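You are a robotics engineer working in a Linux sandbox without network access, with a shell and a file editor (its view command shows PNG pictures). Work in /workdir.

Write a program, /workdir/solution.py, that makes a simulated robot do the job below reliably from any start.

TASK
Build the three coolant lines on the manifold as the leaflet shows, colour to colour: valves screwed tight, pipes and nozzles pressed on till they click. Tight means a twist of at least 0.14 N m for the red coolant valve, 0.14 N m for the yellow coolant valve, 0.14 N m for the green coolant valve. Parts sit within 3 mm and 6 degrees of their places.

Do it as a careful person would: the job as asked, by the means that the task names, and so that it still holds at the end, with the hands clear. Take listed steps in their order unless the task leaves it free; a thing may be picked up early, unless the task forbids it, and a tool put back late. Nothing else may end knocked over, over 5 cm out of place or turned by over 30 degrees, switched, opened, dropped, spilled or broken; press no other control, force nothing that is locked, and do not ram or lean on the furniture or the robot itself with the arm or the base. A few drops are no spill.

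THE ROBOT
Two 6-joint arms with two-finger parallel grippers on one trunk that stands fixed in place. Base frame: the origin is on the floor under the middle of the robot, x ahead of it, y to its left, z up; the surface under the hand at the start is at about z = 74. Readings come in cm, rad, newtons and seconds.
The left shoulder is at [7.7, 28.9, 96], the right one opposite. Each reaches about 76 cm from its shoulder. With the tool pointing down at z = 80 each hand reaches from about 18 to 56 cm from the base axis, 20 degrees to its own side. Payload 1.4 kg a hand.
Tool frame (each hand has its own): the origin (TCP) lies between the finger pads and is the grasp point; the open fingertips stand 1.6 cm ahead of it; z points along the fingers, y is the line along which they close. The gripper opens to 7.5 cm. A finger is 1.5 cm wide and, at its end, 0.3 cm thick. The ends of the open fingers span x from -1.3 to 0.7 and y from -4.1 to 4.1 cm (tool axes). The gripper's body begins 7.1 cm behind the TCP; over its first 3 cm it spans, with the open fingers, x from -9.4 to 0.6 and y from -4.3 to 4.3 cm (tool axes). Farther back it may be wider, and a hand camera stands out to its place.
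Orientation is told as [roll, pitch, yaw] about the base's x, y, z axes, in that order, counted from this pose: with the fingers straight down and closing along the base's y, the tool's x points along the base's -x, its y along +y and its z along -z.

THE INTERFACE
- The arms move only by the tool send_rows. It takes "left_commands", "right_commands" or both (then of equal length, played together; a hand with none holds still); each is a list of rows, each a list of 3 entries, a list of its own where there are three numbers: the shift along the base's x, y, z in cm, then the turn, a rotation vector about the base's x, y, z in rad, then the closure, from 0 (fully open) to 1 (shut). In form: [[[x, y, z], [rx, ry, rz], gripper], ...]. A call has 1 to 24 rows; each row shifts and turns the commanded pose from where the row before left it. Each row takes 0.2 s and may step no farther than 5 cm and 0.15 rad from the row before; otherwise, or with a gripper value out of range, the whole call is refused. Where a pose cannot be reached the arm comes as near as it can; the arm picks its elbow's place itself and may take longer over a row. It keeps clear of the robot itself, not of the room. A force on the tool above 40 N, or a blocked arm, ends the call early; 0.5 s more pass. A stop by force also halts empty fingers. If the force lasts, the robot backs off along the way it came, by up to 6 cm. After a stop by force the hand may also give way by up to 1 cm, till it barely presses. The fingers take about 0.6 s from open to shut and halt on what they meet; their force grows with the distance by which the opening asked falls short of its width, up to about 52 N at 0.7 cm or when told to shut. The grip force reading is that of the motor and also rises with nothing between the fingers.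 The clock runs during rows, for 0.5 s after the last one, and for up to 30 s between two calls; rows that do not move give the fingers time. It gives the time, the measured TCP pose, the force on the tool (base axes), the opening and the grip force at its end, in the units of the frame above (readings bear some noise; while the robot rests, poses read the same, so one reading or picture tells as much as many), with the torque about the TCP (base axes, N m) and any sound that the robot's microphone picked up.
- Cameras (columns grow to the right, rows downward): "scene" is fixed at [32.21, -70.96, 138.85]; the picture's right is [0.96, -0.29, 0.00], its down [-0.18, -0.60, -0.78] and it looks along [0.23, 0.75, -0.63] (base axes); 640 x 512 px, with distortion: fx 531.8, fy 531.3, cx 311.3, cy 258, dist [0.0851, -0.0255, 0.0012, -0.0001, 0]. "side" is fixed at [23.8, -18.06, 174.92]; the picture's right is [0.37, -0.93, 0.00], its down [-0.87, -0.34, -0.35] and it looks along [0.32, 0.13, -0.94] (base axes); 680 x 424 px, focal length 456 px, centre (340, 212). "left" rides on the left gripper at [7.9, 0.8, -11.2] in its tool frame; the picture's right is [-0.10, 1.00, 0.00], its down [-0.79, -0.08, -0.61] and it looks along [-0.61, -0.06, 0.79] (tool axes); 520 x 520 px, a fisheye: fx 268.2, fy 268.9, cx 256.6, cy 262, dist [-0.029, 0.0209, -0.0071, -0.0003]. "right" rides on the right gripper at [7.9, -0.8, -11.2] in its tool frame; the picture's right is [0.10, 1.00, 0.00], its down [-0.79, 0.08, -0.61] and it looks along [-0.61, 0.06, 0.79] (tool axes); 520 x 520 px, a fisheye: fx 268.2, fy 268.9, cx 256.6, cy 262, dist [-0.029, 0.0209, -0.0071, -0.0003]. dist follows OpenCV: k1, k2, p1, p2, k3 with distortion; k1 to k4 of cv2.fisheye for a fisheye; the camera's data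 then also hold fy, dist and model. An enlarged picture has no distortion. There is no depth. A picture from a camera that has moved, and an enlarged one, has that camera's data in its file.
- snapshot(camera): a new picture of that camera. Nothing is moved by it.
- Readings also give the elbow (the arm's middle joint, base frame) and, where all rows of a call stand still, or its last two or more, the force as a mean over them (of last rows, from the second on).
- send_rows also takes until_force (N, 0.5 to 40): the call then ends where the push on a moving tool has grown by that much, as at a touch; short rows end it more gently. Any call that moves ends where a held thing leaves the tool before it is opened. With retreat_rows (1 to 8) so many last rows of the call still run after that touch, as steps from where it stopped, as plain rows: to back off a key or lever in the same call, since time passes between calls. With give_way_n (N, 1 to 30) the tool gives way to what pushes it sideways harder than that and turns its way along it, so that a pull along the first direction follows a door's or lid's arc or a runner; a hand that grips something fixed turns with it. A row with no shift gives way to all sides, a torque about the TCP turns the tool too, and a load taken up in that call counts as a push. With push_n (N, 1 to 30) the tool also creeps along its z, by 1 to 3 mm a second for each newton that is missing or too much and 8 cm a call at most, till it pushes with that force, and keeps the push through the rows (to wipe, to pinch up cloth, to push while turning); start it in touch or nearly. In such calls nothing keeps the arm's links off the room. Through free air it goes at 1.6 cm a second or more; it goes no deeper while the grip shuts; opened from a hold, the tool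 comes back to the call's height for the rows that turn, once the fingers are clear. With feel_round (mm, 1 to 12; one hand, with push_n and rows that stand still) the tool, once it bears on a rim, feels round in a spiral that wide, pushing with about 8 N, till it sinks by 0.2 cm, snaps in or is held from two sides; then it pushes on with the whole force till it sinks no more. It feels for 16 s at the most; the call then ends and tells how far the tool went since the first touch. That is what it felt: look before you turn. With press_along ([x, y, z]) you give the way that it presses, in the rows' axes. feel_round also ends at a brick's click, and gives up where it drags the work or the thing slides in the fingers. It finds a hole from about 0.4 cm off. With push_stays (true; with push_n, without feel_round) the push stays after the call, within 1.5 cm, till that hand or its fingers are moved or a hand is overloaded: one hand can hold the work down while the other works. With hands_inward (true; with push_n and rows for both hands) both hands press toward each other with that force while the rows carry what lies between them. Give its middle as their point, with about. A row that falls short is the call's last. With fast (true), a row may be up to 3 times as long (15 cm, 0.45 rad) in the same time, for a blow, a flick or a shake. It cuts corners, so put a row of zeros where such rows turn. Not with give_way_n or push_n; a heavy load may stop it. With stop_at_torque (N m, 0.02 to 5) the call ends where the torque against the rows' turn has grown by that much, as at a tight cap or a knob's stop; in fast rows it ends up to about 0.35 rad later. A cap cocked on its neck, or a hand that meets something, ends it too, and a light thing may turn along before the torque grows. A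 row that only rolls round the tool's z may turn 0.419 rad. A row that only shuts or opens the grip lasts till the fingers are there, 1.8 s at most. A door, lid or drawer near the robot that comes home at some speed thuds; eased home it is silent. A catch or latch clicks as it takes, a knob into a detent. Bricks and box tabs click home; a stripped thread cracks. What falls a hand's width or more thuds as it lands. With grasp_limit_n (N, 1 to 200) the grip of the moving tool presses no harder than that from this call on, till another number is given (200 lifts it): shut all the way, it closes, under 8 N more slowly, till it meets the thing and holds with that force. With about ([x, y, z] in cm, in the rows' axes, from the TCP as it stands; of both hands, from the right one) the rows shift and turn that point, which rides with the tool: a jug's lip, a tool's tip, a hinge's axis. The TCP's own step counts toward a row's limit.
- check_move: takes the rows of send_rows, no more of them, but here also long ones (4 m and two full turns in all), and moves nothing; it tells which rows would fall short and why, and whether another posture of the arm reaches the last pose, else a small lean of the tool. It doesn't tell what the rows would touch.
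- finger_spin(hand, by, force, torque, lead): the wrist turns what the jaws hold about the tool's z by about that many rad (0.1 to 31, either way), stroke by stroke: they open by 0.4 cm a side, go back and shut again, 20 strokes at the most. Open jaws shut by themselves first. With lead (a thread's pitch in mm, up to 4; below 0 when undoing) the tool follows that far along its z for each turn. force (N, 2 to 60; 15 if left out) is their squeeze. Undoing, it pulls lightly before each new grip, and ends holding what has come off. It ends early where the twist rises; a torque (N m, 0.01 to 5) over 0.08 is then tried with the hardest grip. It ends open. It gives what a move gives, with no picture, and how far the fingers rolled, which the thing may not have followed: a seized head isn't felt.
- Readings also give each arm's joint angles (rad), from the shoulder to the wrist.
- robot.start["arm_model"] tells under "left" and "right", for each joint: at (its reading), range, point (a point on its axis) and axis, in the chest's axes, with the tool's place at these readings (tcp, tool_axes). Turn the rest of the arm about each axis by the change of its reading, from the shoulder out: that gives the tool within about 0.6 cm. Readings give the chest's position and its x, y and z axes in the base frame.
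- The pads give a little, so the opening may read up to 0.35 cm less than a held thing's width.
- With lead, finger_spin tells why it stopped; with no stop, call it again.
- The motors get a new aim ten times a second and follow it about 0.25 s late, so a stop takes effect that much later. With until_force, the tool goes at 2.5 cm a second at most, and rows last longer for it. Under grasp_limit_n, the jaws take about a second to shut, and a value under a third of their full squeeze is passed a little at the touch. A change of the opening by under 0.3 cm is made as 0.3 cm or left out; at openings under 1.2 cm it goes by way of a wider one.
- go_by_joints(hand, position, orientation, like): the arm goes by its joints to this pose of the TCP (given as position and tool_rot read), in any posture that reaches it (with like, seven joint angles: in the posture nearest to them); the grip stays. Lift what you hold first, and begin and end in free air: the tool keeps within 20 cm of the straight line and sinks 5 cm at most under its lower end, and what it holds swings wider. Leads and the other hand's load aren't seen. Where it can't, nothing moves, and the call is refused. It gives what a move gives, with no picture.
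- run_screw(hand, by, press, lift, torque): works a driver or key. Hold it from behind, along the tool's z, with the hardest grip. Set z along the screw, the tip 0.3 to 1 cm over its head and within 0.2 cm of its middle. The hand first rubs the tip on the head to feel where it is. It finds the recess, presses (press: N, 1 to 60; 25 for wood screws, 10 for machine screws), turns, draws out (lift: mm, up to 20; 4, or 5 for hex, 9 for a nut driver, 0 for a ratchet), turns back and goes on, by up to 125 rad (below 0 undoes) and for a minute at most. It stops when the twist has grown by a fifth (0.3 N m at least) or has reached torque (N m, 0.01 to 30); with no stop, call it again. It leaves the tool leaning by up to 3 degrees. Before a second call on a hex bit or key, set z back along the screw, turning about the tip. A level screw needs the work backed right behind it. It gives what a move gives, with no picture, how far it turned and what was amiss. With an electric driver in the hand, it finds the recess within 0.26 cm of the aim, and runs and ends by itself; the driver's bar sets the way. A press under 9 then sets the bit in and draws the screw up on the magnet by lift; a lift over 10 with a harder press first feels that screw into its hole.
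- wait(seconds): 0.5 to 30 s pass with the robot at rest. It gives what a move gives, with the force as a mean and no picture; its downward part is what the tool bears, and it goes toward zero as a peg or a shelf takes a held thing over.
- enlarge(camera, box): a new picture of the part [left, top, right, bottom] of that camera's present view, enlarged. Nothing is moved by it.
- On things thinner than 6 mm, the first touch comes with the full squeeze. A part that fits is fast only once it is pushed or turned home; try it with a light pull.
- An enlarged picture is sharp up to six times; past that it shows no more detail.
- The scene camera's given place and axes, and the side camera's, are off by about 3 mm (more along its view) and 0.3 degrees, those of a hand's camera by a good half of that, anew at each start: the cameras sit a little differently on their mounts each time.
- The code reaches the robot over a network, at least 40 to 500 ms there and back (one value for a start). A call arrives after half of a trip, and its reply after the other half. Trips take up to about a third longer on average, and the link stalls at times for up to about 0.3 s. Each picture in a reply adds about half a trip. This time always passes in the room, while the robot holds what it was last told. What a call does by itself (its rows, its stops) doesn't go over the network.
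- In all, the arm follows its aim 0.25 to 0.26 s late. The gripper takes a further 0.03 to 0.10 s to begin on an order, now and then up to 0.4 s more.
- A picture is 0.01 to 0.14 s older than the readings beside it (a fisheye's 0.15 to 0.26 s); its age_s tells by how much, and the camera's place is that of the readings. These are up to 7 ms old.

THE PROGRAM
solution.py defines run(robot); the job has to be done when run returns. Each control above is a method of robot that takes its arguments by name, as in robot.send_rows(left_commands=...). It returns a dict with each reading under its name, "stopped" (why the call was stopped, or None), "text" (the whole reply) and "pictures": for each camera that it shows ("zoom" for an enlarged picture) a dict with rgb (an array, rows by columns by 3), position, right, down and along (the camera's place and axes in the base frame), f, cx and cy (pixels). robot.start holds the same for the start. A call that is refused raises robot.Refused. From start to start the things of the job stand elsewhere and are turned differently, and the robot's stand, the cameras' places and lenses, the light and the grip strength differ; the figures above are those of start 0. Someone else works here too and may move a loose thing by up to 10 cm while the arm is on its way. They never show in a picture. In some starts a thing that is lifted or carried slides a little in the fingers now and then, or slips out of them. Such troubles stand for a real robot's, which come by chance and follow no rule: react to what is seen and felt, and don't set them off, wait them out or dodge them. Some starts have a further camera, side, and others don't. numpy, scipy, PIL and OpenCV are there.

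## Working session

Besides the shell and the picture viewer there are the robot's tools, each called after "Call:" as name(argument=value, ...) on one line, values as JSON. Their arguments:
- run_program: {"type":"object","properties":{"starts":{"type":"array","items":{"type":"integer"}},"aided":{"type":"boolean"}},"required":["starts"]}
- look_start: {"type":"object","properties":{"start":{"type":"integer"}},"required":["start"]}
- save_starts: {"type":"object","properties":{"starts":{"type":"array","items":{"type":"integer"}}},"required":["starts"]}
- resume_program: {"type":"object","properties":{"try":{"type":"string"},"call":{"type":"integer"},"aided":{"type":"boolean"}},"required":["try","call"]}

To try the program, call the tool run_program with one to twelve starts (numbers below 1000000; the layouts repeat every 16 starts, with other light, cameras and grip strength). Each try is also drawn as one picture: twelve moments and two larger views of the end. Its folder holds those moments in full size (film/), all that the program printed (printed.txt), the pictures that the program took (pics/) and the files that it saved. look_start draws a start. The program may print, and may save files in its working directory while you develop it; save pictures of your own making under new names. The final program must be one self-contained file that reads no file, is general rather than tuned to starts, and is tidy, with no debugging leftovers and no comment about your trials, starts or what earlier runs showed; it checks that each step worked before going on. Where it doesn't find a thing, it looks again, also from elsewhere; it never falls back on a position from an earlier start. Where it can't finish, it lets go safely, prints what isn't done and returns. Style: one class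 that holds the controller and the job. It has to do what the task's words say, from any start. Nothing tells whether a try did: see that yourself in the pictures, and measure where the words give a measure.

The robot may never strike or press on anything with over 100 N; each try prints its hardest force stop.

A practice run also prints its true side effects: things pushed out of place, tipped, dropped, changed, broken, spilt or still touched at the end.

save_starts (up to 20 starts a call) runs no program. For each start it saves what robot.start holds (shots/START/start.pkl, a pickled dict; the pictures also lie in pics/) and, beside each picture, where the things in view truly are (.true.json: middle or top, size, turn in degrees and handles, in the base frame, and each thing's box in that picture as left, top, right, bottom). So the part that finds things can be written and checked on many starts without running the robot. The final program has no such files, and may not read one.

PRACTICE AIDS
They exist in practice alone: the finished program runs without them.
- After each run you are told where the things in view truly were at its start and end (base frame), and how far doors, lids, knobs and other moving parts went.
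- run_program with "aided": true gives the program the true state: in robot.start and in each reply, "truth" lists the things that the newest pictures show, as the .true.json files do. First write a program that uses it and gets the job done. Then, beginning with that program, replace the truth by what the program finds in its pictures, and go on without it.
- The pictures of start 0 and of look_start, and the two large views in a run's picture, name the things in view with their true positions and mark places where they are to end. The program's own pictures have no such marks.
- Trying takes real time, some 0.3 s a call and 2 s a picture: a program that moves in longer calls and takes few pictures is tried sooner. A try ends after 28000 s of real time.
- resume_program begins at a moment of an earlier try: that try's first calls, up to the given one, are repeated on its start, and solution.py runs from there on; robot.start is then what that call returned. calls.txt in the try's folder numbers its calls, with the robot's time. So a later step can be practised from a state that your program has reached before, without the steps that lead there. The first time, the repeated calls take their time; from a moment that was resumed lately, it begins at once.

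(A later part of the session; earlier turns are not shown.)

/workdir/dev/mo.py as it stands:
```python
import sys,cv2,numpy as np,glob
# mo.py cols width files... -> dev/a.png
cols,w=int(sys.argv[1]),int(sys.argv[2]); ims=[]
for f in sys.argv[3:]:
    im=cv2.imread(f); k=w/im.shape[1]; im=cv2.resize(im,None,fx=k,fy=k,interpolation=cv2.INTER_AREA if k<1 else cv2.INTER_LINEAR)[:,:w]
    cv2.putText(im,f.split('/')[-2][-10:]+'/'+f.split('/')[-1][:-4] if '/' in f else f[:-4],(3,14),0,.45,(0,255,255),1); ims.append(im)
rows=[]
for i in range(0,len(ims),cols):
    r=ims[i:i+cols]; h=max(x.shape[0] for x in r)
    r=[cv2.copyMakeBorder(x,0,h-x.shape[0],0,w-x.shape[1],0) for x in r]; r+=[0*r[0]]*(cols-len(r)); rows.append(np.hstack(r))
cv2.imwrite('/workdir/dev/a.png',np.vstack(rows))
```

Call:
run_program(starts=[224,225,226,227,228,229,230,231,232,233,234,235])

```text
start 224: the program ran to its end; ended at 1694 s after 1157 calls; force stops 0; side effects: none; picture: runs/059_start224/film.png
truly, at the start (base frame, cm): red coolant valve middle [71.9, 25.8, 75.2], turned 127.0 degrees; short jointed pipe middle [39.1, -28.8, 75.2], turned -160.0 degrees; red needle nozzle middle [57.2, 4.9, 74.9], turned 101.0 degrees; yellow coolant valve middle [55.7, 37.3, 75.2], turned 11.0 degrees; long jointed pipe middle [52.5, -27.4, 81.1], turned -90.0 degrees; yellow wide nozzle middle [37.1, 2.6, 75.1], turned 126.0 degrees; green coolant valve middle [49.8, 6.7, 75.2], turned -82.0 degrees; medium jointed pipe middle [52.5, -34.0, 80.1], turned -90.0 degrees; green shower nozzle middle [35.9, 9.2, 75.4], turned -53.0 degrees
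truly, at the end (base frame, cm): red coolant valve middle [50.3, 0.2, 79.9], turned 129.0 degrees; short jointed pipe middle [50.0, 0.0, 85.8], turned 149.0 degrees; red needle nozzle middle [50.0, 0.0, 91.3], turned -105.0 degrees; yellow coolant valve middle [49.8, -7.2, 79.9], turned -151.0 degrees; long jointed pipe middle [50.0, -7.5, 87.8], turned -134.0 degrees; yellow wide nozzle middle [50.0, -7.5, 94.6], turned -165.0 degrees; green coolant valve middle [50.3, -14.8, 79.9], turned 119.0 degrees; medium jointed pipe middle [50.0, -15.0, 86.8], turned -123.0 degrees; green shower nozzle middle [50.0, -15.0, 92.7], turned -170.0 degrees

start 225: the program ran to its end; ended at 1528 s after 1242 calls; force stops 1, the hardest at 40 N; side effects: none; picture: runs/059_start225/film.png
truly, at the start (base frame, cm): red coolant valve middle [68.0, 19.4, 75.2], turned -136.0 degrees; short jointed pipe middle [31.3, -21.7, 75.2], turned 72.0 degrees; red needle nozzle middle [48.1, 26.3, 74.9], turned 126.0 degrees; yellow coolant valve middle [60.4, -13.8, 75.2], turned 179.0 degrees; long jointed pipe middle [52.5, -27.4, 81.1], turned -90.0 degrees; yellow wide nozzle middle [55.9, 30.4, 75.1], turned 10.0 degrees; green coolant valve middle [36.7, 9.3, 75.2], turned -12.0 degrees; medium jointed pipe middle [52.5, -34.0, 80.1], turned -90.0 degrees; green shower nozzle middle [58.4, -0.1, 75.4], turned -80.0 degrees
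truly, at the end (base frame, cm): red coolant valve middle [49.8, 0.3, 79.9], turned -150.0 degrees; short jointed pipe middle [50.0, 0.0, 85.8], turned -142.0 degrees; red needle nozzle middle [50.0, -0.1, 91.4], turned 77.0 degrees; yellow coolant valve middle [49.9, -7.2, 79.9], turned -161.0 degrees; long jointed pipe middle [50.0, -7.5, 87.8], turned -126.0 degrees; yellow wide nozzle middle [50.0, -7.5, 94.6], turned 134.0 degrees; green coolant valve middle [50.2, -14.7, 79.9], turned 139.0 degrees; medium jointed pipe middle [50.0, -15.0, 86.8], turned -125.0 degrees; green shower nozzle middle [50.0, -15.0, 92.8], turned -163.0 degrees
The red nozzle: it can not be gripped as it lies.
The green nozzle: the fingers missed it.

start 226: the program ran to its end; ended at 2200 s after 1457 calls; force stops 0; side effects: none; picture: runs/059_start226/film.png
truly, at the start (base frame, cm): red coolant valve middle [46.0, 13.0, 75.2], turned 141.0 degrees; short jointed pipe middle [58.6, -22.0, 75.2], turned -162.0 degrees; red needle nozzle middle [57.5, -15.4, 74.9], turned -58.0 degrees; yellow coolant valve middle [52.7, 6.3, 75.6], turned 133.0 degrees; long jointed pipe middle [52.5, -27.4, 81.1], turned -90.0 degrees; yellow wide nozzle middle [39.7, 20.0, 75.1], turned -32.0 degrees; green coolant valve middle [40.3, -2.2, 75.2], turned 10.0 degrees; medium jointed pipe middle [52.5, -34.0, 80.1], turned -90.0 degrees; green shower nozzle middle [61.2, 22.4, 75.4], turned 179.0 degrees
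truly, at the end (base frame, cm): red coolant valve middle [50.2, 0.3, 79.9], turned 140.0 degrees; short jointed pipe middle [50.0, 0.0, 85.8], turned 133.0 degrees; red needle nozzle middle [50.0, 0.0, 91.3], turned -147.0 degrees; yellow coolant valve middle [50.2, -7.2, 79.9], turned 150.0 degrees; long jointed pipe middle [50.0, -7.5, 87.8], turned -120.0 degrees; yellow wide nozzle middle [50.0, -7.5, 94.6], turned 158.0 degrees; green coolant valve middle [50.0, -14.6, 79.9], turned -174.0 degrees; medium jointed pipe middle [50.0, -15.0, 86.8], turned -128.0 degrees; green shower nozzle middle [50.0, -15.0, 92.7], turned 151.0 degrees
The yellow nozzle: it can not be gripped as it lies.
The yellow valve: it is no longer where it was seen.
The yellow nozzle: no hand can get at it.
The yellow valve: no hand can get at it.
The yellow nozzle: no hand can get at it.
The yellow valve: no hand can get at it.
The yellow valve: no hand can get at it.
The yellow valve: it is no longer where it was seen.
The yellow valve: no hand can get at it.
The yellow valve: it can not be gripped as it lies.

start 227: the program ran to its end; ended at 1611 s after 1172 calls; force stops 0; side effects: none; picture: runs/059_start227/film.png
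truly, at the start (base frame, cm): red coolant valve middle [44.3, -27.6, 75.2], turned -139.0 degrees; short jointed pipe middle [2.7, -53.1, 75.2], turned -112.0 degrees; red needle nozzle middle [48.1, 2.9, 74.9], turned 111.0 degrees; yellow coolant valve middle [58.3, -23.6, 75.2], turned -40.0 degrees; long jointed pipe middle [21.3, -53.0, 81.1], turned -135.0 degrees; yellow wide nozzle middle [42.4, -8.3, 75.1], turned 145.0 degrees; green coolant valve middle [73.6, -37.7, 75.2], turned -85.0 degrees; medium jointed pipe middle [16.6, -57.6, 80.1], turned -135.0 degrees; green shower nozzle middle [35.3, -49.9, 75.4], turned -88.0 degrees; leaflet middle [52.1, -55.4, 87.3], turned -134.0 degrees
truly, at the end (base frame, cm): red coolant valve middle [39.2, -31.7, 79.9], turned 115.0 degrees; short jointed pipe middle [38.9, -31.8, 85.8], turned 123.0 degrees; red needle nozzle middle [38.9, -31.8, 91.3], turned 168.0 degrees; yellow coolant valve middle [33.9, -36.9, 79.9], turned 125.0 degrees; long jointed pipe middle [33.6, -37.1, 87.8], turned 149.0 degrees; yellow wide nozzle middle [33.6, -37.1, 94.6], turned -149.0 degrees; green coolant valve middle [28.6, -42.3, 79.9], turned 105.0 degrees; medium jointed pipe middle [28.3, -42.4, 86.8], turned 150.0 degrees; green shower nozzle middle [28.3, -42.4, 92.8], turned 111.0 degrees

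start 228: the program ran to its end; ended at 1675 s after 1366 calls; force stops 0; side effects: none; picture: runs/059_start228/film.png
truly, at the start (base frame, cm): red coolant valve middle [71.9, 13.1, 75.2], turned 18.0 degrees; short jointed pipe middle [45.0, -58.7, 75.2], turned 107.0 degrees; red needle nozzle middle [64.0, -6.8, 74.9], turned 94.0 degrees; yellow coolant valve middle [43.7, -25.2, 75.2], turned 163.0 degrees; long jointed pipe middle [52.5, -32.4, 81.1], turned -90.0 degrees; yellow wide nozzle middle [55.6, -11.0, 75.1], turned 177.0 degrees; green coolant valve middle [54.9, 32.1, 75.2], turned 31.0 degrees; medium jointed pipe middle [52.5, -39.0, 80.1], turned -90.0 degrees; green shower nozzle middle [43.8, -11.7, 75.4], turned 62.0 degrees
truly, at the end (base frame, cm): red coolant valve middle [50.3, -4.8, 79.9], turned 128.0 degrees; short jointed pipe middle [50.0, -5.0, 85.8], turned -139.0 degrees; red needle nozzle middle [50.0, -5.0, 91.3], turned -109.0 degrees; yellow coolant valve middle [49.9, -12.1, 79.9], turned -172.0 degrees; long jointed pipe middle [50.0, -12.5, 87.8], turned -127.0 degrees; yellow wide nozzle middle [50.0, -12.5, 94.5], turned 152.0 degrees; green coolant valve middle [50.3, -19.8, 79.9], turned 118.0 degrees; medium jointed pipe middle [50.0, -20.0, 86.8], turned -129.0 degrees; green shower nozzle middle [50.0, -19.9, 92.8], turned -161.0 degrees
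The red valve: it can not be gripped as it lies.
The yellow valve: it slipped out of the fingers.

start 229: the program ran to its end; ended at 1506 s after 1272 calls; force stops 0; side effects: none; picture: runs/059_start229/film.png
truly, at the start (base frame, cm): red coolant valve middle [52.7, 12.7, 77.5], turned 162.0 degrees; short jointed pipe middle [61.7, -31.5, 75.2], turned -148.0 degrees; red needle nozzle middle [63.7, -8.0, 74.9], turned 69.0 degrees; yellow coolant valve middle [39.8, 11.2, 75.2], turned 149.0 degrees; long jointed pipe middle [52.5, -27.4, 81.1], turned -90.0 degrees; yellow wide nozzle middle [56.3, -8.8, 75.1], turned -19.0 degrees; green coolant valve middle [46.6, 21.8, 75.2], turned 54.0 degrees; medium jointed pipe middle [52.5, -34.0, 80.1], turned -90.0 degrees; green shower nozzle middle [61.3, 19.5, 75.4], turned -162.0 degrees
truly, at the end (base frame, cm): red coolant valve middle [50.1, 0.3, 79.9], turned 159.0 degrees; short jointed pipe middle [50.0, 0.0, 85.8], turned -142.0 degrees; red needle nozzle middle [50.0, 0.0, 91.3], turned -123.0 degrees; yellow coolant valve middle [50.0, -7.1, 79.9], turned -180.0 degrees; long jointed pipe middle [50.0, -7.5, 87.8], turned -118.0 degrees; yellow wide nozzle middle [50.0, -7.5, 94.5], turned -92.0 degrees; green coolant valve middle [50.3, -14.8, 79.9], turned 131.0 degrees; medium jointed pipe middle [50.0, -15.0, 86.8], turned -132.0 degrees; green shower nozzle middle [50.1, -15.2, 92.9], turned 173.0 degrees
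The yellow nozzle: it can not be gripped as it lies.

start 230: the program ran to its end; ended at 1450 s after 1201 calls; force stops 0; side effects: none; picture: runs/059_start230/film.png
truly, at the start (base frame, cm): red coolant valve middle [64.4, 19.3, 75.2], turned -129.0 degrees; short jointed pipe middle [58.9, -30.3, 75.2], turned -55.0 degrees; red needle nozzle middle [57.2, -24.6, 74.9], turned -6.0 degrees; yellow coolant valve middle [43.7, -10.7, 75.5], turned 169.0 degrees; long jointed pipe middle [52.5, -37.4, 81.1], turned -90.0 degrees; yellow wide nozzle middle [57.5, -19.1, 75.1], turned -132.0 degrees; green coolant valve middle [36.2, 15.5, 75.2], turned 121.0 degrees; medium jointed pipe middle [52.5, -44.0, 80.1], turned -90.0 degrees; green shower nozzle middle [46.6, -0.3, 75.4], turned -131.0 degrees
truly, at the end (base frame, cm): red coolant valve middle [50.3, -9.8, 79.9], turned 129.0 degrees; short jointed pipe middle [50.0, -10.0, 85.8], turned -123.0 degrees; red needle nozzle middle [50.0, -10.0, 91.4], turned -175.0 degrees; yellow coolant valve middle [49.6, -17.4, 79.9], turned -112.0 degrees; long jointed pipe middle [50.0, -17.5, 87.8], turned -123.0 degrees; yellow wide nozzle middle [50.0, -17.5, 94.5], turned -142.0 degrees; green coolant valve middle [50.2, -24.7, 79.9], turned 139.0 degrees; medium jointed pipe middle [50.0, -25.0, 86.8], turned -84.0 degrees; green shower nozzle middle [50.0, -25.0, 92.7], turned 163.0 degrees
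The red nozzle: it can not be gripped as it lies.

start 231: the program ran to its end; ended at 1836 s after 1419 calls; force stops 0; side effects: none; picture: runs/059_start231/film.png
truly, at the start (base frame, cm): red coolant valve middle [55.0, 7.3, 75.5], turned 74.0 degrees; short jointed pipe middle [47.2, -31.1, 75.6], turned 106.0 degrees; red needle nozzle middle [34.9, 18.5, 74.9], turned -122.0 degrees; yellow coolant valve middle [79.3, 23.5, 75.2], turned -13.0 degrees; long jointed pipe middle [52.5, -27.4, 81.1], turned -90.0 degrees; yellow wide nozzle middle [68.0, 26.2, 75.1], turned -76.0 degrees; green coolant valve middle [68.6, 17.7, 75.2], turned -120.0 degrees; medium jointed pipe middle [52.5, -34.0, 80.1], turned -90.0 degrees; green shower nozzle middle [58.5, 24.9, 75.4], turned -128.0 degrees
truly, at the end (base frame, cm): red coolant valve middle [49.9, 0.3, 79.9], turned -170.0 degrees; short jointed pipe middle [50.0, 0.0, 85.8], turned -62.0 degrees; red needle nozzle middle [50.0, 0.0, 91.3], turned 136.0 degrees; yellow coolant valve middle [50.1, -7.2, 79.9], turned 160.0 degrees; long jointed pipe middle [50.0, -7.5, 87.8], turned -127.0 degrees; yellow wide nozzle middle [50.0, -7.5, 94.5], turned 102.0 degrees; green coolant valve middle [49.8, -14.7, 79.9], turned -151.0 degrees; medium jointed pipe middle [50.0, -15.0, 86.8], turned -128.0 degrees; green shower nozzle middle [50.0, -15.0, 92.7], turned 177.0 degrees
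The yellow valve: it can not be gripped as it lies.
The yellow valve: it can not be gripped as it lies.
The yellow valve: it can not be gripped as it lies.

start 232: the program ran to its end; ended at 1661 s after 1280 calls; force stops 0; side effects: none; picture: runs/059_start232/film.png
truly, at the start (base frame, cm): red coolant valve middle [52.0, 39.1, 75.2], turned 16.0 degrees; short jointed pipe middle [35.8, -29.1, 75.2], turned 104.0 degrees; red needle nozzle middle [45.6, 7.2, 75.2], turned -91.0 degrees; yellow coolant valve middle [35.4, 8.0, 75.2], turned 38.0 degrees; long jointed pipe middle [52.5, -27.4, 81.1], turned -90.0 degrees; yellow wide nozzle middle [57.0, -6.2, 75.1], turned 22.0 degrees; green coolant valve middle [75.9, 16.4, 75.2], turned -11.0 degrees; medium jointed pipe middle [52.5, -34.0, 80.1], turned -90.0 degrees; green shower nozzle middle [60.6, 14.9, 75.4], turned -64.0 degrees
truly, at the end (base frame, cm): red coolant valve middle [50.2, 0.3, 79.9], turned 139.0 degrees; short jointed pipe middle [50.0, 0.0, 85.8], turned -139.0 degrees; red needle nozzle middle [50.0, 0.0, 91.4], turned -169.0 degrees; yellow coolant valve middle [49.8, -7.2, 79.9], turned -150.0 degrees; long jointed pipe middle [50.0, -7.5, 87.8], turned -140.0 degrees; yellow wide nozzle middle [50.0, -7.5, 94.6], turned -176.0 degrees; green coolant valve middle [50.2, -14.7, 79.9], turned 141.0 degrees; medium jointed pipe middle [50.0, -15.0, 86.8], turned -126.0 degrees; green shower nozzle middle [50.0, -15.0, 92.8], turned 145.0 degrees

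start 233: the program ran to its end; ended at 2318 s after 1434 calls; force stops 0; side effects: none; picture: runs/059_start233/film.png
truly, at the start (base frame, cm): red coolant valve middle [48.3, 7.5, 75.5], turned -80.0 degrees; short jointed pipe middle [56.1, -38.4, 75.9], turned 4.0 degrees; red needle nozzle middle [59.6, -0.8, 74.9], turned -120.0 degrees; yellow coolant valve middle [44.7, -10.2, 75.2], turned 8.0 degrees; long jointed pipe middle [52.5, -27.4, 81.1], turned -90.0 degrees; yellow wide nozzle middle [69.8, 13.4, 75.1], turned 117.0 degrees; green coolant valve middle [43.9, -5.3, 75.1], turned -146.0 degrees; medium jointed pipe middle [52.5, -34.0, 80.1], turned -90.0 degrees; green shower nozzle middle [78.4, 19.1, 75.4], turned 67.0 degrees
truly, at the end (base frame, cm): red coolant valve middle [49.9, 0.3, 79.9], turned -157.0 degrees; short jointed pipe middle [50.0, 0.0, 85.8], turned -124.0 degrees; red needle nozzle middle [50.0, 0.0, 91.4], turned 94.0 degrees; yellow coolant valve middle [50.1, -7.2, 79.9], turned 163.0 degrees; long jointed pipe middle [50.0, -7.5, 87.8], turned -110.0 degrees; yellow wide nozzle middle [50.0, -7.5, 94.5], turned -131.0 degrees; green coolant valve middle [49.9, -14.7, 79.9], turned -170.0 degrees; medium jointed pipe middle [50.0, -15.0, 86.8], turned -114.0 degrees; green shower nozzle middle [50.0, -15.0, 92.7], turned -129.0 degrees
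The red nozzle: it can not be gripped as it lies.
The green nozzle: it can not be gripped as it lies.
The red pipe: it has been moved.

start 234: the program ran to its end; ended at 1467 s after 1187 calls; force stops 0; side effects: none; picture: runs/059_start234/film.png
truly, at the start (base frame, cm): red coolant valve middle [43.9, 2.5, 75.1], turned -119.0 degrees; short jointed pipe middle [38.8, -39.7, 75.2], turned -47.0 degrees; red needle nozzle middle [48.0, 22.9, 74.9], turned -127.0 degrees; yellow coolant valve middle [63.4, -16.2, 75.2], turned 160.0 degrees; long jointed pipe middle [52.5, -27.4, 81.1], turned -90.0 degrees; yellow wide nozzle middle [61.5, -1.5, 75.1], turned 100.0 degrees; green coolant valve middle [45.5, 16.6, 75.2], turned 122.0 degrees; medium jointed pipe middle [52.5, -34.0, 80.1], turned -90.0 degrees; green shower nozzle middle [57.2, -8.2, 75.4], turned -115.0 degrees
truly, at the end (base frame, cm): red coolant valve middle [50.0, 0.4, 79.9], turned -180.0 degrees; short jointed pipe middle [50.0, 0.0, 85.8], turned -147.0 degrees; red needle nozzle middle [50.0, 0.0, 91.3], turned 165.0 degrees; yellow coolant valve middle [49.9, -7.2, 79.9], turned -159.0 degrees; long jointed pipe middle [50.0, -7.5, 87.8], turned -144.0 degrees; yellow wide nozzle middle [50.0, -7.5, 94.6], turned -173.0 degrees; green coolant valve middle [50.2, -14.7, 79.9], turned 140.0 degrees; medium jointed pipe middle [50.0, -15.0, 86.8], turned -129.0 degrees; green shower nozzle middle [50.0, -15.0, 92.7], turned -163.0 degrees

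start 235: the program ran to its end; ended at 1637 s after 1438 calls; force stops 0; side effects: none; picture: runs/059_start235/film.png
truly, at the start (base frame, cm): red coolant valve middle [71.5, 30.4, 75.2], turned -88.0 degrees; short jointed pipe middle [68.5, -34.2, 75.2], turned 77.0 degrees; red needle nozzle middle [43.2, 4.2, 74.9], turned 67.0 degrees; yellow coolant valve middle [61.5, 1.1, 75.2], turned 119.0 degrees; long jointed pipe middle [52.5, -22.4, 81.1], turned -90.0 degrees; yellow wide nozzle middle [63.0, 35.9, 75.1], turned -139.0 degrees; green coolant valve middle [34.5, 22.3, 75.2], turned -166.0 degrees; medium jointed pipe middle [52.5, -29.0, 80.1], turned -90.0 degrees; green shower nozzle middle [43.9, 39.3, 75.4], turned 110.0 degrees
truly, at the end (base frame, cm): red coolant valve middle [49.8, 5.3, 79.9], turned -140.0 degrees; short jointed pipe middle [50.0, 5.0, 85.8], turned -128.0 degrees; red needle nozzle middle [50.0, 5.0, 91.3], turned 135.0 degrees; yellow coolant valve middle [49.8, -2.2, 79.9], turned -152.0 degrees; long jointed pipe middle [50.0, -2.5, 87.8], turned -139.0 degrees; yellow wide nozzle middle [50.0, -2.5, 94.5], turned -162.0 degrees; green coolant valve middle [50.0, -9.6, 79.9], turned -176.0 degrees; medium jointed pipe middle [50.0, -10.0, 86.8], turned -118.0 degrees; green shower nozzle middle [50.0, -10.0, 92.8], turned -69.0 degrees
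The red pipe: it can not be gripped as it lies.
The green valve: it slipped out of the fingers.
The green nozzle: it slipped out of the fingers.
The green nozzle: it can not be gripped as it lies.
```

View /workdir/runs/059_start229/film.png

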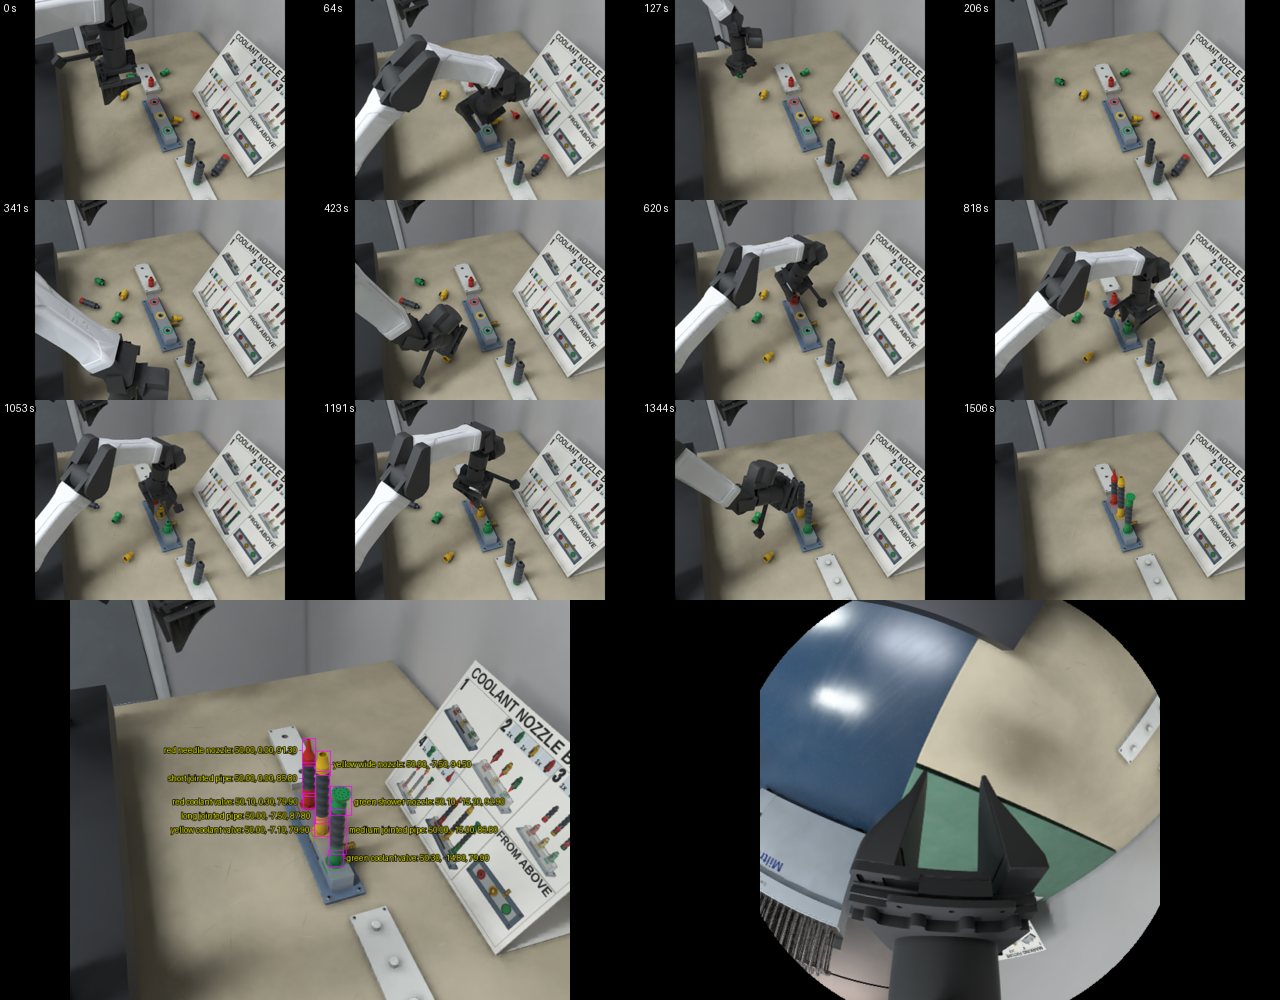

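```bash
cd /workdir/runs/059_start229; ls; ls film; ls pics | grep png | tail -50 | tr '\n' ' '; tail -5 calls.txt | cut -c1-200
```

```text
calls.txt
film
film.png
pics
printed.txt
solution.py
00_0s.png
01_64s.png
02_127s.png
03_206s.png
04_341s.png
05_423s.png
06_620s.png
07_818s.png
08_1053s.png
09_1191s.png
10_1344s.png
11_1506s.png
831_left.png 832_zoom.png 833_zoom.png 834_zoom.png 837_left.png 838_zoom.png 839_zoom.png 840_zoom.png 861_zoom.png 862_zoom.png 863_zoom.png 877_zoom.png 878_zoom.png 879_zoom.png 890_zoom.png 891_zoom.png 892_zoom.png 905_zoom.png 906_zoom.png 907_zoom.png 919_zoom.png 920_zoom.png 921_zoom.png 931_zoom.png 932_zoom.png 933_zoom.png 951_zoom.png 952_zoom.png 953_zoom.png 956_side.png 957_scene.png 965_zoom.png 966_zoom.png 967_right.png 968_zoom.png 971_zoom.png 972_zoom.png 973_right.png 974_zoom.png 983_right.png 984_zoom.png 985_zoom.png 986_zoom.png 991_right.png 992_zoom.png 993_zoom.png 994_zoom.png 997_right.png 998_zoom.png 999_zoom.png 1268 1498.7 s enlarge
1269 1498.8 s enlarge
1270 1500.4 s wait
1271 1501.1 s go_by_joints
1272 1506.4 s send_rows
```

```bash
cd /workdir/runs/059_start229; sed -n '1125,1272p' calls.txt | awk '{printf "%s %s %s | ", $1,$2,$4}'; echo; ls pics | grep png | awk -F_ '$1>1130' | sort -n | tr '\n' ' '
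```

```text
1125 1378.9 wait | 1126 1379.0 snapshot | 1127 1379.1 enlarge | 1128 1379.2 enlarge | 1129 1379.3 enlarge | 1130 1380.4 send_rows | 1131 1381.2 send_rows | 1132 1381.9 send_rows | 1133 1382.7 send_rows | 1134 1384.5 send_rows | 1135 1385.6 send_rows | 1136 1389.4 send_rows | 1137 1390.2 send_rows | 1138 1391.2 send_rows | 1139 1392.8 send_rows | 1140 1393.9 wait | 1141 1393.9 snapshot | 1142 1394.0 enlarge | 1143 1394.1 enlarge | 1144 1394.2 enlarge | 1145 1395.0 snapshot | 1146 1395.4 snapshot | 1147 1396.9 send_rows | 1148 1397.9 wait | 1149 1398.7 go_by_joints | 1150 1403.2 send_rows | 1151 1404.0 send_rows | 1152 1405.0 wait | 1153 1405.1 enlarge | 1154 1405.2 enlarge | 1155 1405.3 snapshot | 1156 1405.7 enlarge | 1157 1407.3 send_rows | 1158 1408.3 wait | 1159 1408.4 enlarge | 1160 1408.5 enlarge | 1161 1408.6 snapshot | 1162 1408.9 enlarge | 1163 1410.3 send_rows | 1164 1411.0 send_rows | 1165 1411.8 send_rows | 1166 1412.6 send_rows | 1167 1413.3 send_rows | 1168 1414.1 send_rows | 1169 1415.7 send_rows | 1170 1416.5 send_rows | 1171 1417.2 send_rows | 1172 1418.7 send_rows | 1173 1420.1 send_rows | 1174 1421.2 wait | 1175 1421.2 snapshot | 1176 1421.3 enlarge | 1177 1421.4 enlarge | 1178 1421.5 enlarge | 1179 1421.8 snapshot | 1180 1421.9 enlarge | 1181 1422.0 enlarge | 1182 1422.1 enlarge | 1183 1424.7 wait | 1184 1425.5 go_by_joints | 1185 1430.4 send_rows | 1186 1431.5 wait | 1187 1431.5 snapshot | 1188 1431.7 enlarge | 1189 1431.8 enlarge | 1190 1431.9 enlarge | 1191 1433.2 send_rows | 1192 1434.3 wait | 1193 1434.4 snapshot | 1194 1434.5 enlarge | 1195 1434.6 enlarge | 1196 1434.7 enlarge | 1197 1436.0 send_rows | 1198 1437.6 send_rows | 1199 1438.8 send_rows | 1200 1442.6 send_rows | 1201 1443.3 send_rows | 1202 1444.3 send_rows | 1203 1445.9 send_rows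 | 1204 1446.9 wait | 1205 1447.0 snapshot | 1206 1447.1 enlarge | 1207 1447.2 enlarge | 1208 1447.3 enlarge | 1209 1448.0 snapshot | 1210 1448.4 snapshot | 1211 1449.7 send_rows | 1212 1450.7 wait | 1213 1451.5 go_by_joints | 1214 1456.1 send_rows | 1215 1456.9 send_rows | 1216 1457.9 wait | 1217 1458.0 enlarge | 1218 1458.1 enlarge | 1219 1458.2 snapshot | 1220 1458.5 enlarge | 1221 1460.0 send_rows | 1222 1461.0 wait | 1223 1461.1 enlarge | 1224 1461.2 enlarge | 1225 1461.3 snapshot | 1226 1461.6 enlarge | 1227 1462.8 send_rows | 1228 1463.6 send_rows | 1229 1464.5 send_rows | 1230 1465.2 send_rows | 1231 1466.0 send_rows | 1232 1466.8 send_rows | 1233 1467.9 send_rows | 1234 1468.9 send_rows | 1235 1469.7 send_rows | 1236 1471.2 send_rows | 1237 1472.5 send_rows | 1238 1473.6 wait | 1239 1473.6 snapshot | 1240 1473.7 enlarge | 1241 1473.8 enlarge | 1242 1474.0 enlarge | 1243 1475.2 wait | 1244 1476.0 go_by_joints | 1245 1481.1 send_rows | 1246 1482.2 wait | 1247 1482.2 snapshot | 1248 1482.4 enlarge | 1249 1482.5 enlarge | 1250 1482.6 enlarge | 1251 1483.8 send_rows | 1252 1484.9 wait | 1253 1485.0 snapshot | 1254 1485.0 enlarge | 1255 1485.2 enlarge | 1256 1485.3 enlarge | 1257 1486.6 send_rows | 1258 1487.3 send_rows | 1259 1489.1 send_rows | 1260 1490.3 send_rows | 1261 1494.0 send_rows | 1262 1494.8 send_rows | 1263 1495.8 send_rows | 1264 1497.3 send_rows | 1265 1498.4 wait | 1266 1498.5 snapshot | 1267 1498.6 enlarge | 1268 1498.7 enlarge | 1269 1498.8 enlarge | 1270 1500.4 wait | 1271 1501.1 go_by_joints | 1272 1506.4 send_rows | 
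1132_right.png 1133_zoom.png 1134_zoom.png 1135_zoom.png 1136_side.png 1137_scene.png 1144_zoom.png 1145_right.png 1146_zoom.png 1149_zoom.png 1150_right.png 1151_zoom.png 1162_right.png 1163_zoom.png 1164_zoom.png 1169_right.png 1170_zoom.png 1171_zoom.png 1172_zoom.png 1177_right.png 1178_zoom.png 1179_zoom.png 1180_zoom.png 1192_right.png 1193_zoom.png 1194_zoom.png 1195_zoom.png 1196_side.png 1197_scene.png 1204_zoom.png 1205_zoom.png 1206_right.png 1207_zoom.png 1210_zoom.png 1211_zoom.png 1212_right.png 1213_zoom.png 1226_right.png 1227_zoom.png 1228_zoom.png 1229_zoom.png 1230_right.png 1231_zoom.png 1232_zoom.png 1233_zoom.png 1238_right.png 1239_zoom.png 1240_zoom.png 1241_zoom.png 1244_right.png 1245_zoom.png 1246_zoom.png 1247_zoom.png 1256_right.png 1257_zoom.png 1258_zoom.png 1259_zoom.png 1260_side.png 1261_scene.png 1268_zoom.png 1269_zoom.png 1270_right.png 1271_zoom.png 1274_zoom.png 1275_zoom.png 1276_right.png 1277_zoom.png 1290_right.png 1291_zoom.png 1292_zoom.png 1293_zoom.png 1298_right.png 1299_zoom.png 1300_zoom.png 1301_zoom.png 1304_right.png 1305_zoom.png 1306_zoom.png 1307_zoom.png 1317_right.png 1318_zoom.png 1319_zoom.png 1320_zoom.png 
```

```bash
cd /workdir/runs/059_start229/pics; python3 /workdir/dev/mo.py 4 400 1244_right.png 1245_zoom.png 1246_zoom.png 1247_zoom.png 1256_right.png 1257_zoom.png 1258_zoom.png 1259_zoom.png 1317_right.png 1318_zoom.png 1319_zoom.png 1320_zoom.png
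```

```text
(no output)
```

View /workdir/dev/a.png

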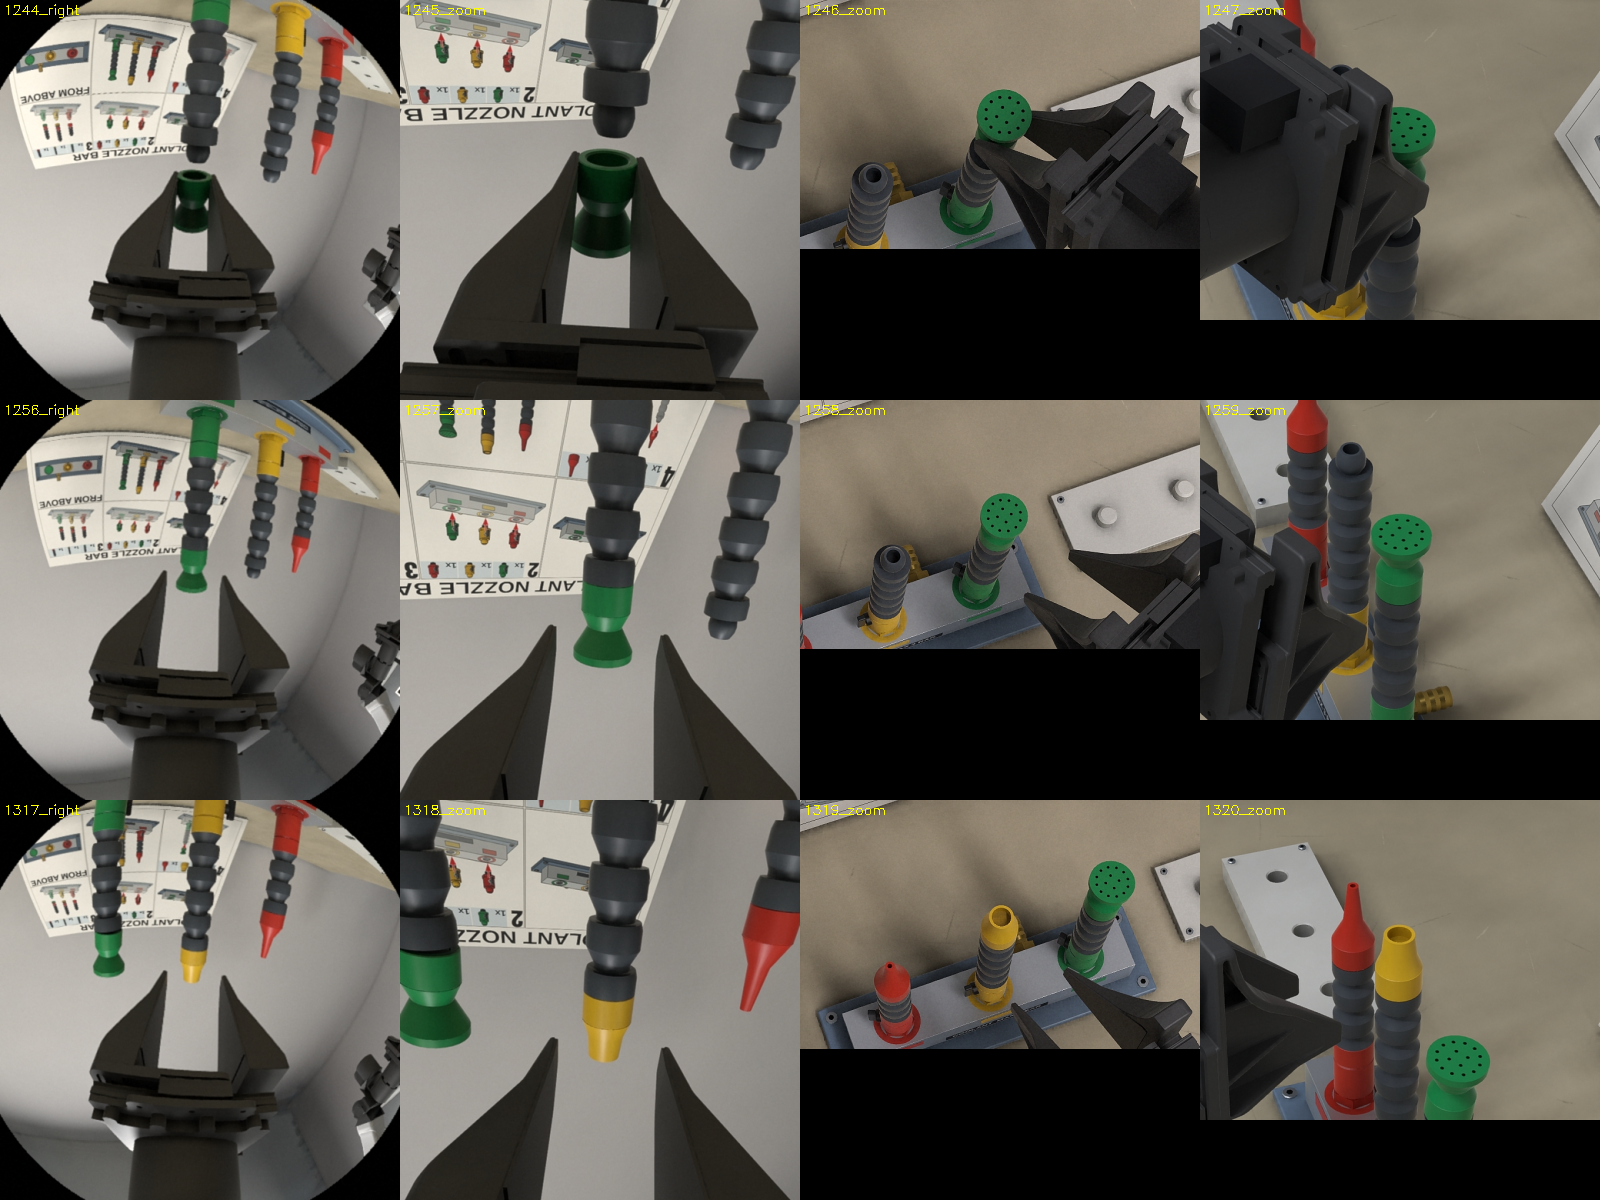

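```bash
cd /workdir/runs/059_start229/pics; python3 /workdir/dev/mo.py 4 400 1260_side.png 1261_scene.png 1292_zoom.png 1293_zoom.png 1298_right.png 1299_zoom.png 1300_zoom.png 1301_zoom.png 1304_right.png 1305_zoom.png 1306_zoom.png 1307_zoom.png; cat 1304_right.json; head -c 600 ../calls.txt
```

```text
{"position": [37.8, -11.17, 88.74], "right": [-0.2421, 0.9669, -0.0809], "down": [-0.6058, -0.0855, 0.7909], "along": [0.7579, 0.2405, 0.6065], "f": 268.2, "cx": 256.6, "cy": 262.0, "fy": 268.9, "dist": [-0.029, 0.0209, -0.0071, -0.0003], "model": "fisheye", "age_s": 0.183}1 0.1 s snapshot
2 0.2 s snapshot
3 2.5 s wait
4 3.3 s go_by_joints
5 6.9 s send_rows
6 8.0 s wait
7 8.7 s go_by_joints
8 10.9 s send_rows
9 12.0 s wait
10 12.0 s snapshot
11 12.2 s snapshot
12 12.4 s enlarge
13 12.5 s enlarge
14 12.9 s snapshot
15 13.0 s enlarge
16 13.1 s enlarge
17 15.4 s enlarge
18 15.5 s enlarge
19 16.8 s enlarge
20 16.9 s enlarge
21 20.2 s enlarge
22 20.3 s enlarge
23 23.1 s enlarge
24 23.2 s enlarge
25 24.9 s enlarge
26 25.1 s enlarge
27 28.7 s enlarge
28 28.8 s enlarge
29 30.2 s enlarge
30 30.4 s enlarge
31 34.1 s enlarge
32 34.2 s enlarge
33 35.5 s snapshot
34 37.4 s w
```

View /workdir/dev/a.png

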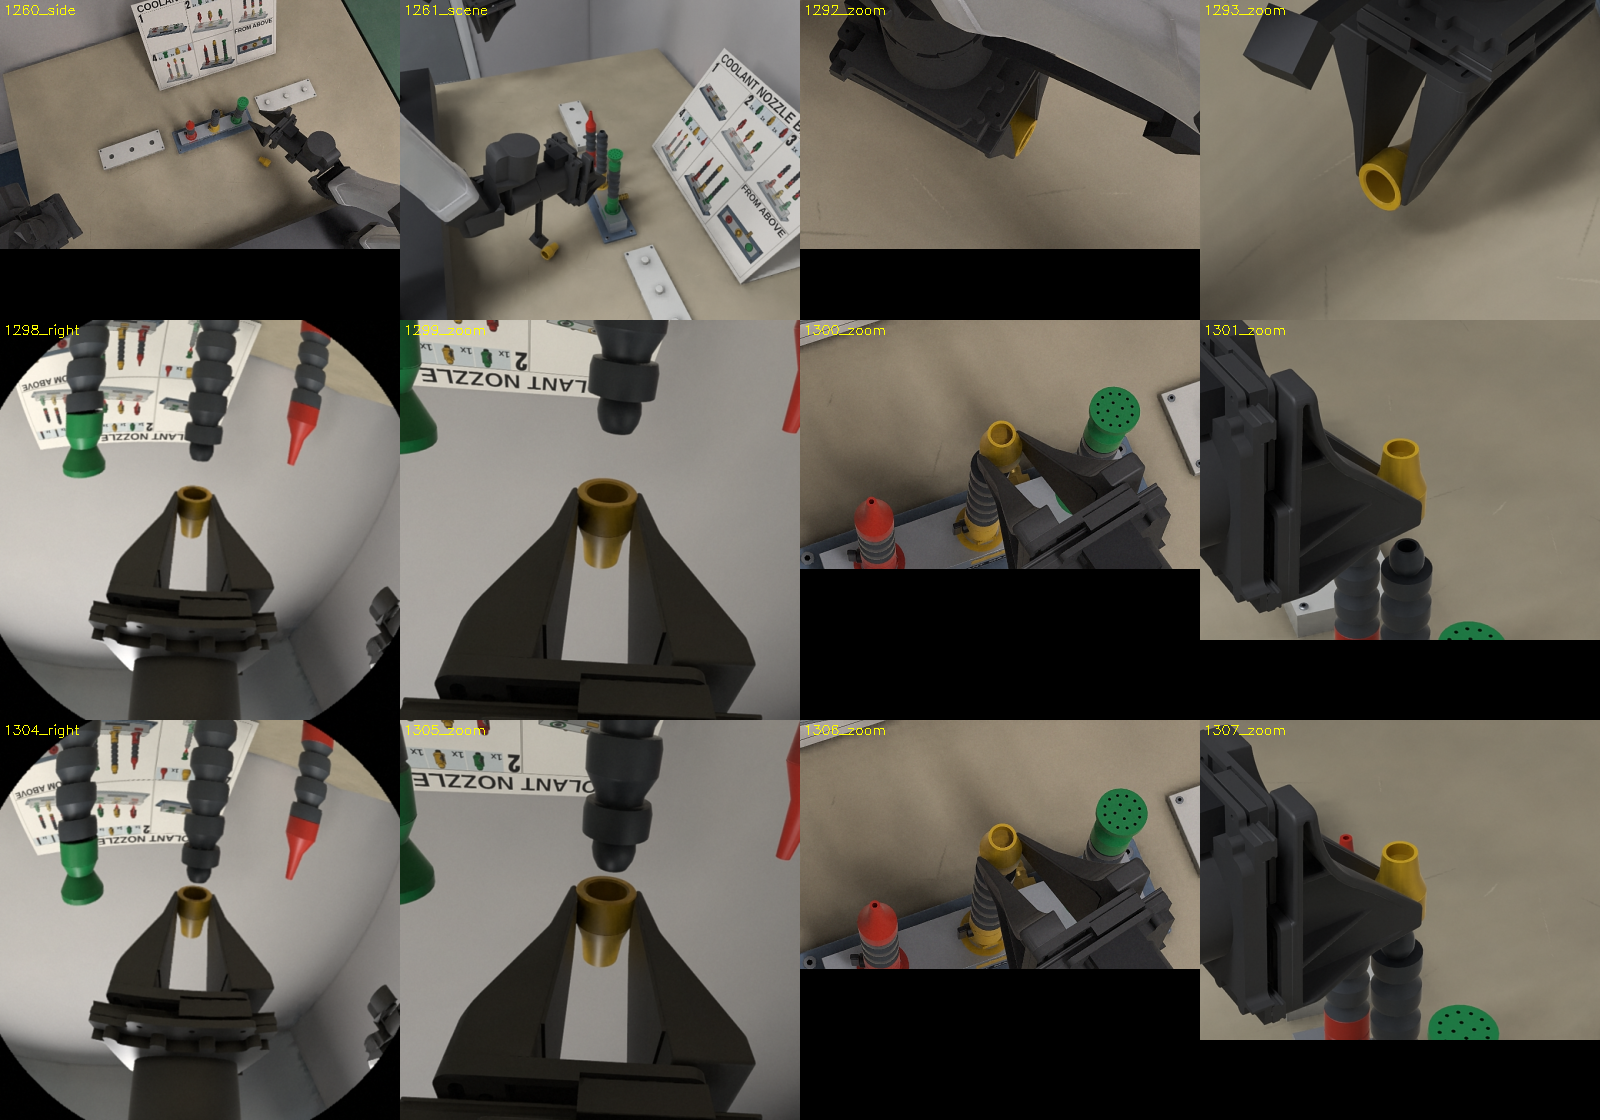

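```bash
cd /workdir/runs/059_start229/pics; python3 /workdir/dev/mo.py 4 400 1268_zoom.png 1269_zoom.png 1270_right.png 1274_zoom.png 1275_zoom.png 1276_right.png 1290_right.png 1291_zoom.png; for f in 1256_right 1270_right 1276_right 1290_right 1298_right; do cat $f.json | cut -c1-160; echo; done
```

```text
{"position": [33.42, -23.09, 87.25], "right": [-0.4276, 0.8998, -0.0867], "down": [-0.465, -0.1366, 0.8747], "along": [0.7753, 0.4144, 0.4769], "f": 268.2, "cx"

{"position": [31.28, -24.33, 94.34], "right": [-0.7643, 0.6435, 0.0426], "down": [0.597, 0.6808, 0.4244], "along": [0.2442, 0.3497, -0.9045], "f": 268.2, "cx": 

{"position": [30.34, -23.06, 91.81], "right": [-0.6568, 0.7531, 0.0375], "down": [0.6876, 0.5777, 0.44], "along": [0.3096, 0.3148, -0.8972], "f": 268.2, "cx": 2

{"position": [30.21, -23.28, 92.75], "right": [-0.6574, 0.7521, 0.0469], "down": [0.7016, 0.5882, 0.4022], "along": [0.2749, 0.2973, -0.9143], "f": 268.2, "cx":

{"position": [37.05, -11.2, 90.49], "right": [-0.2271, 0.969, -0.0972], "down": [-0.5836, -0.0556, 0.8101], "along": [0.7796, 0.2408, 0.5781], "f": 268.2, "cx":
```

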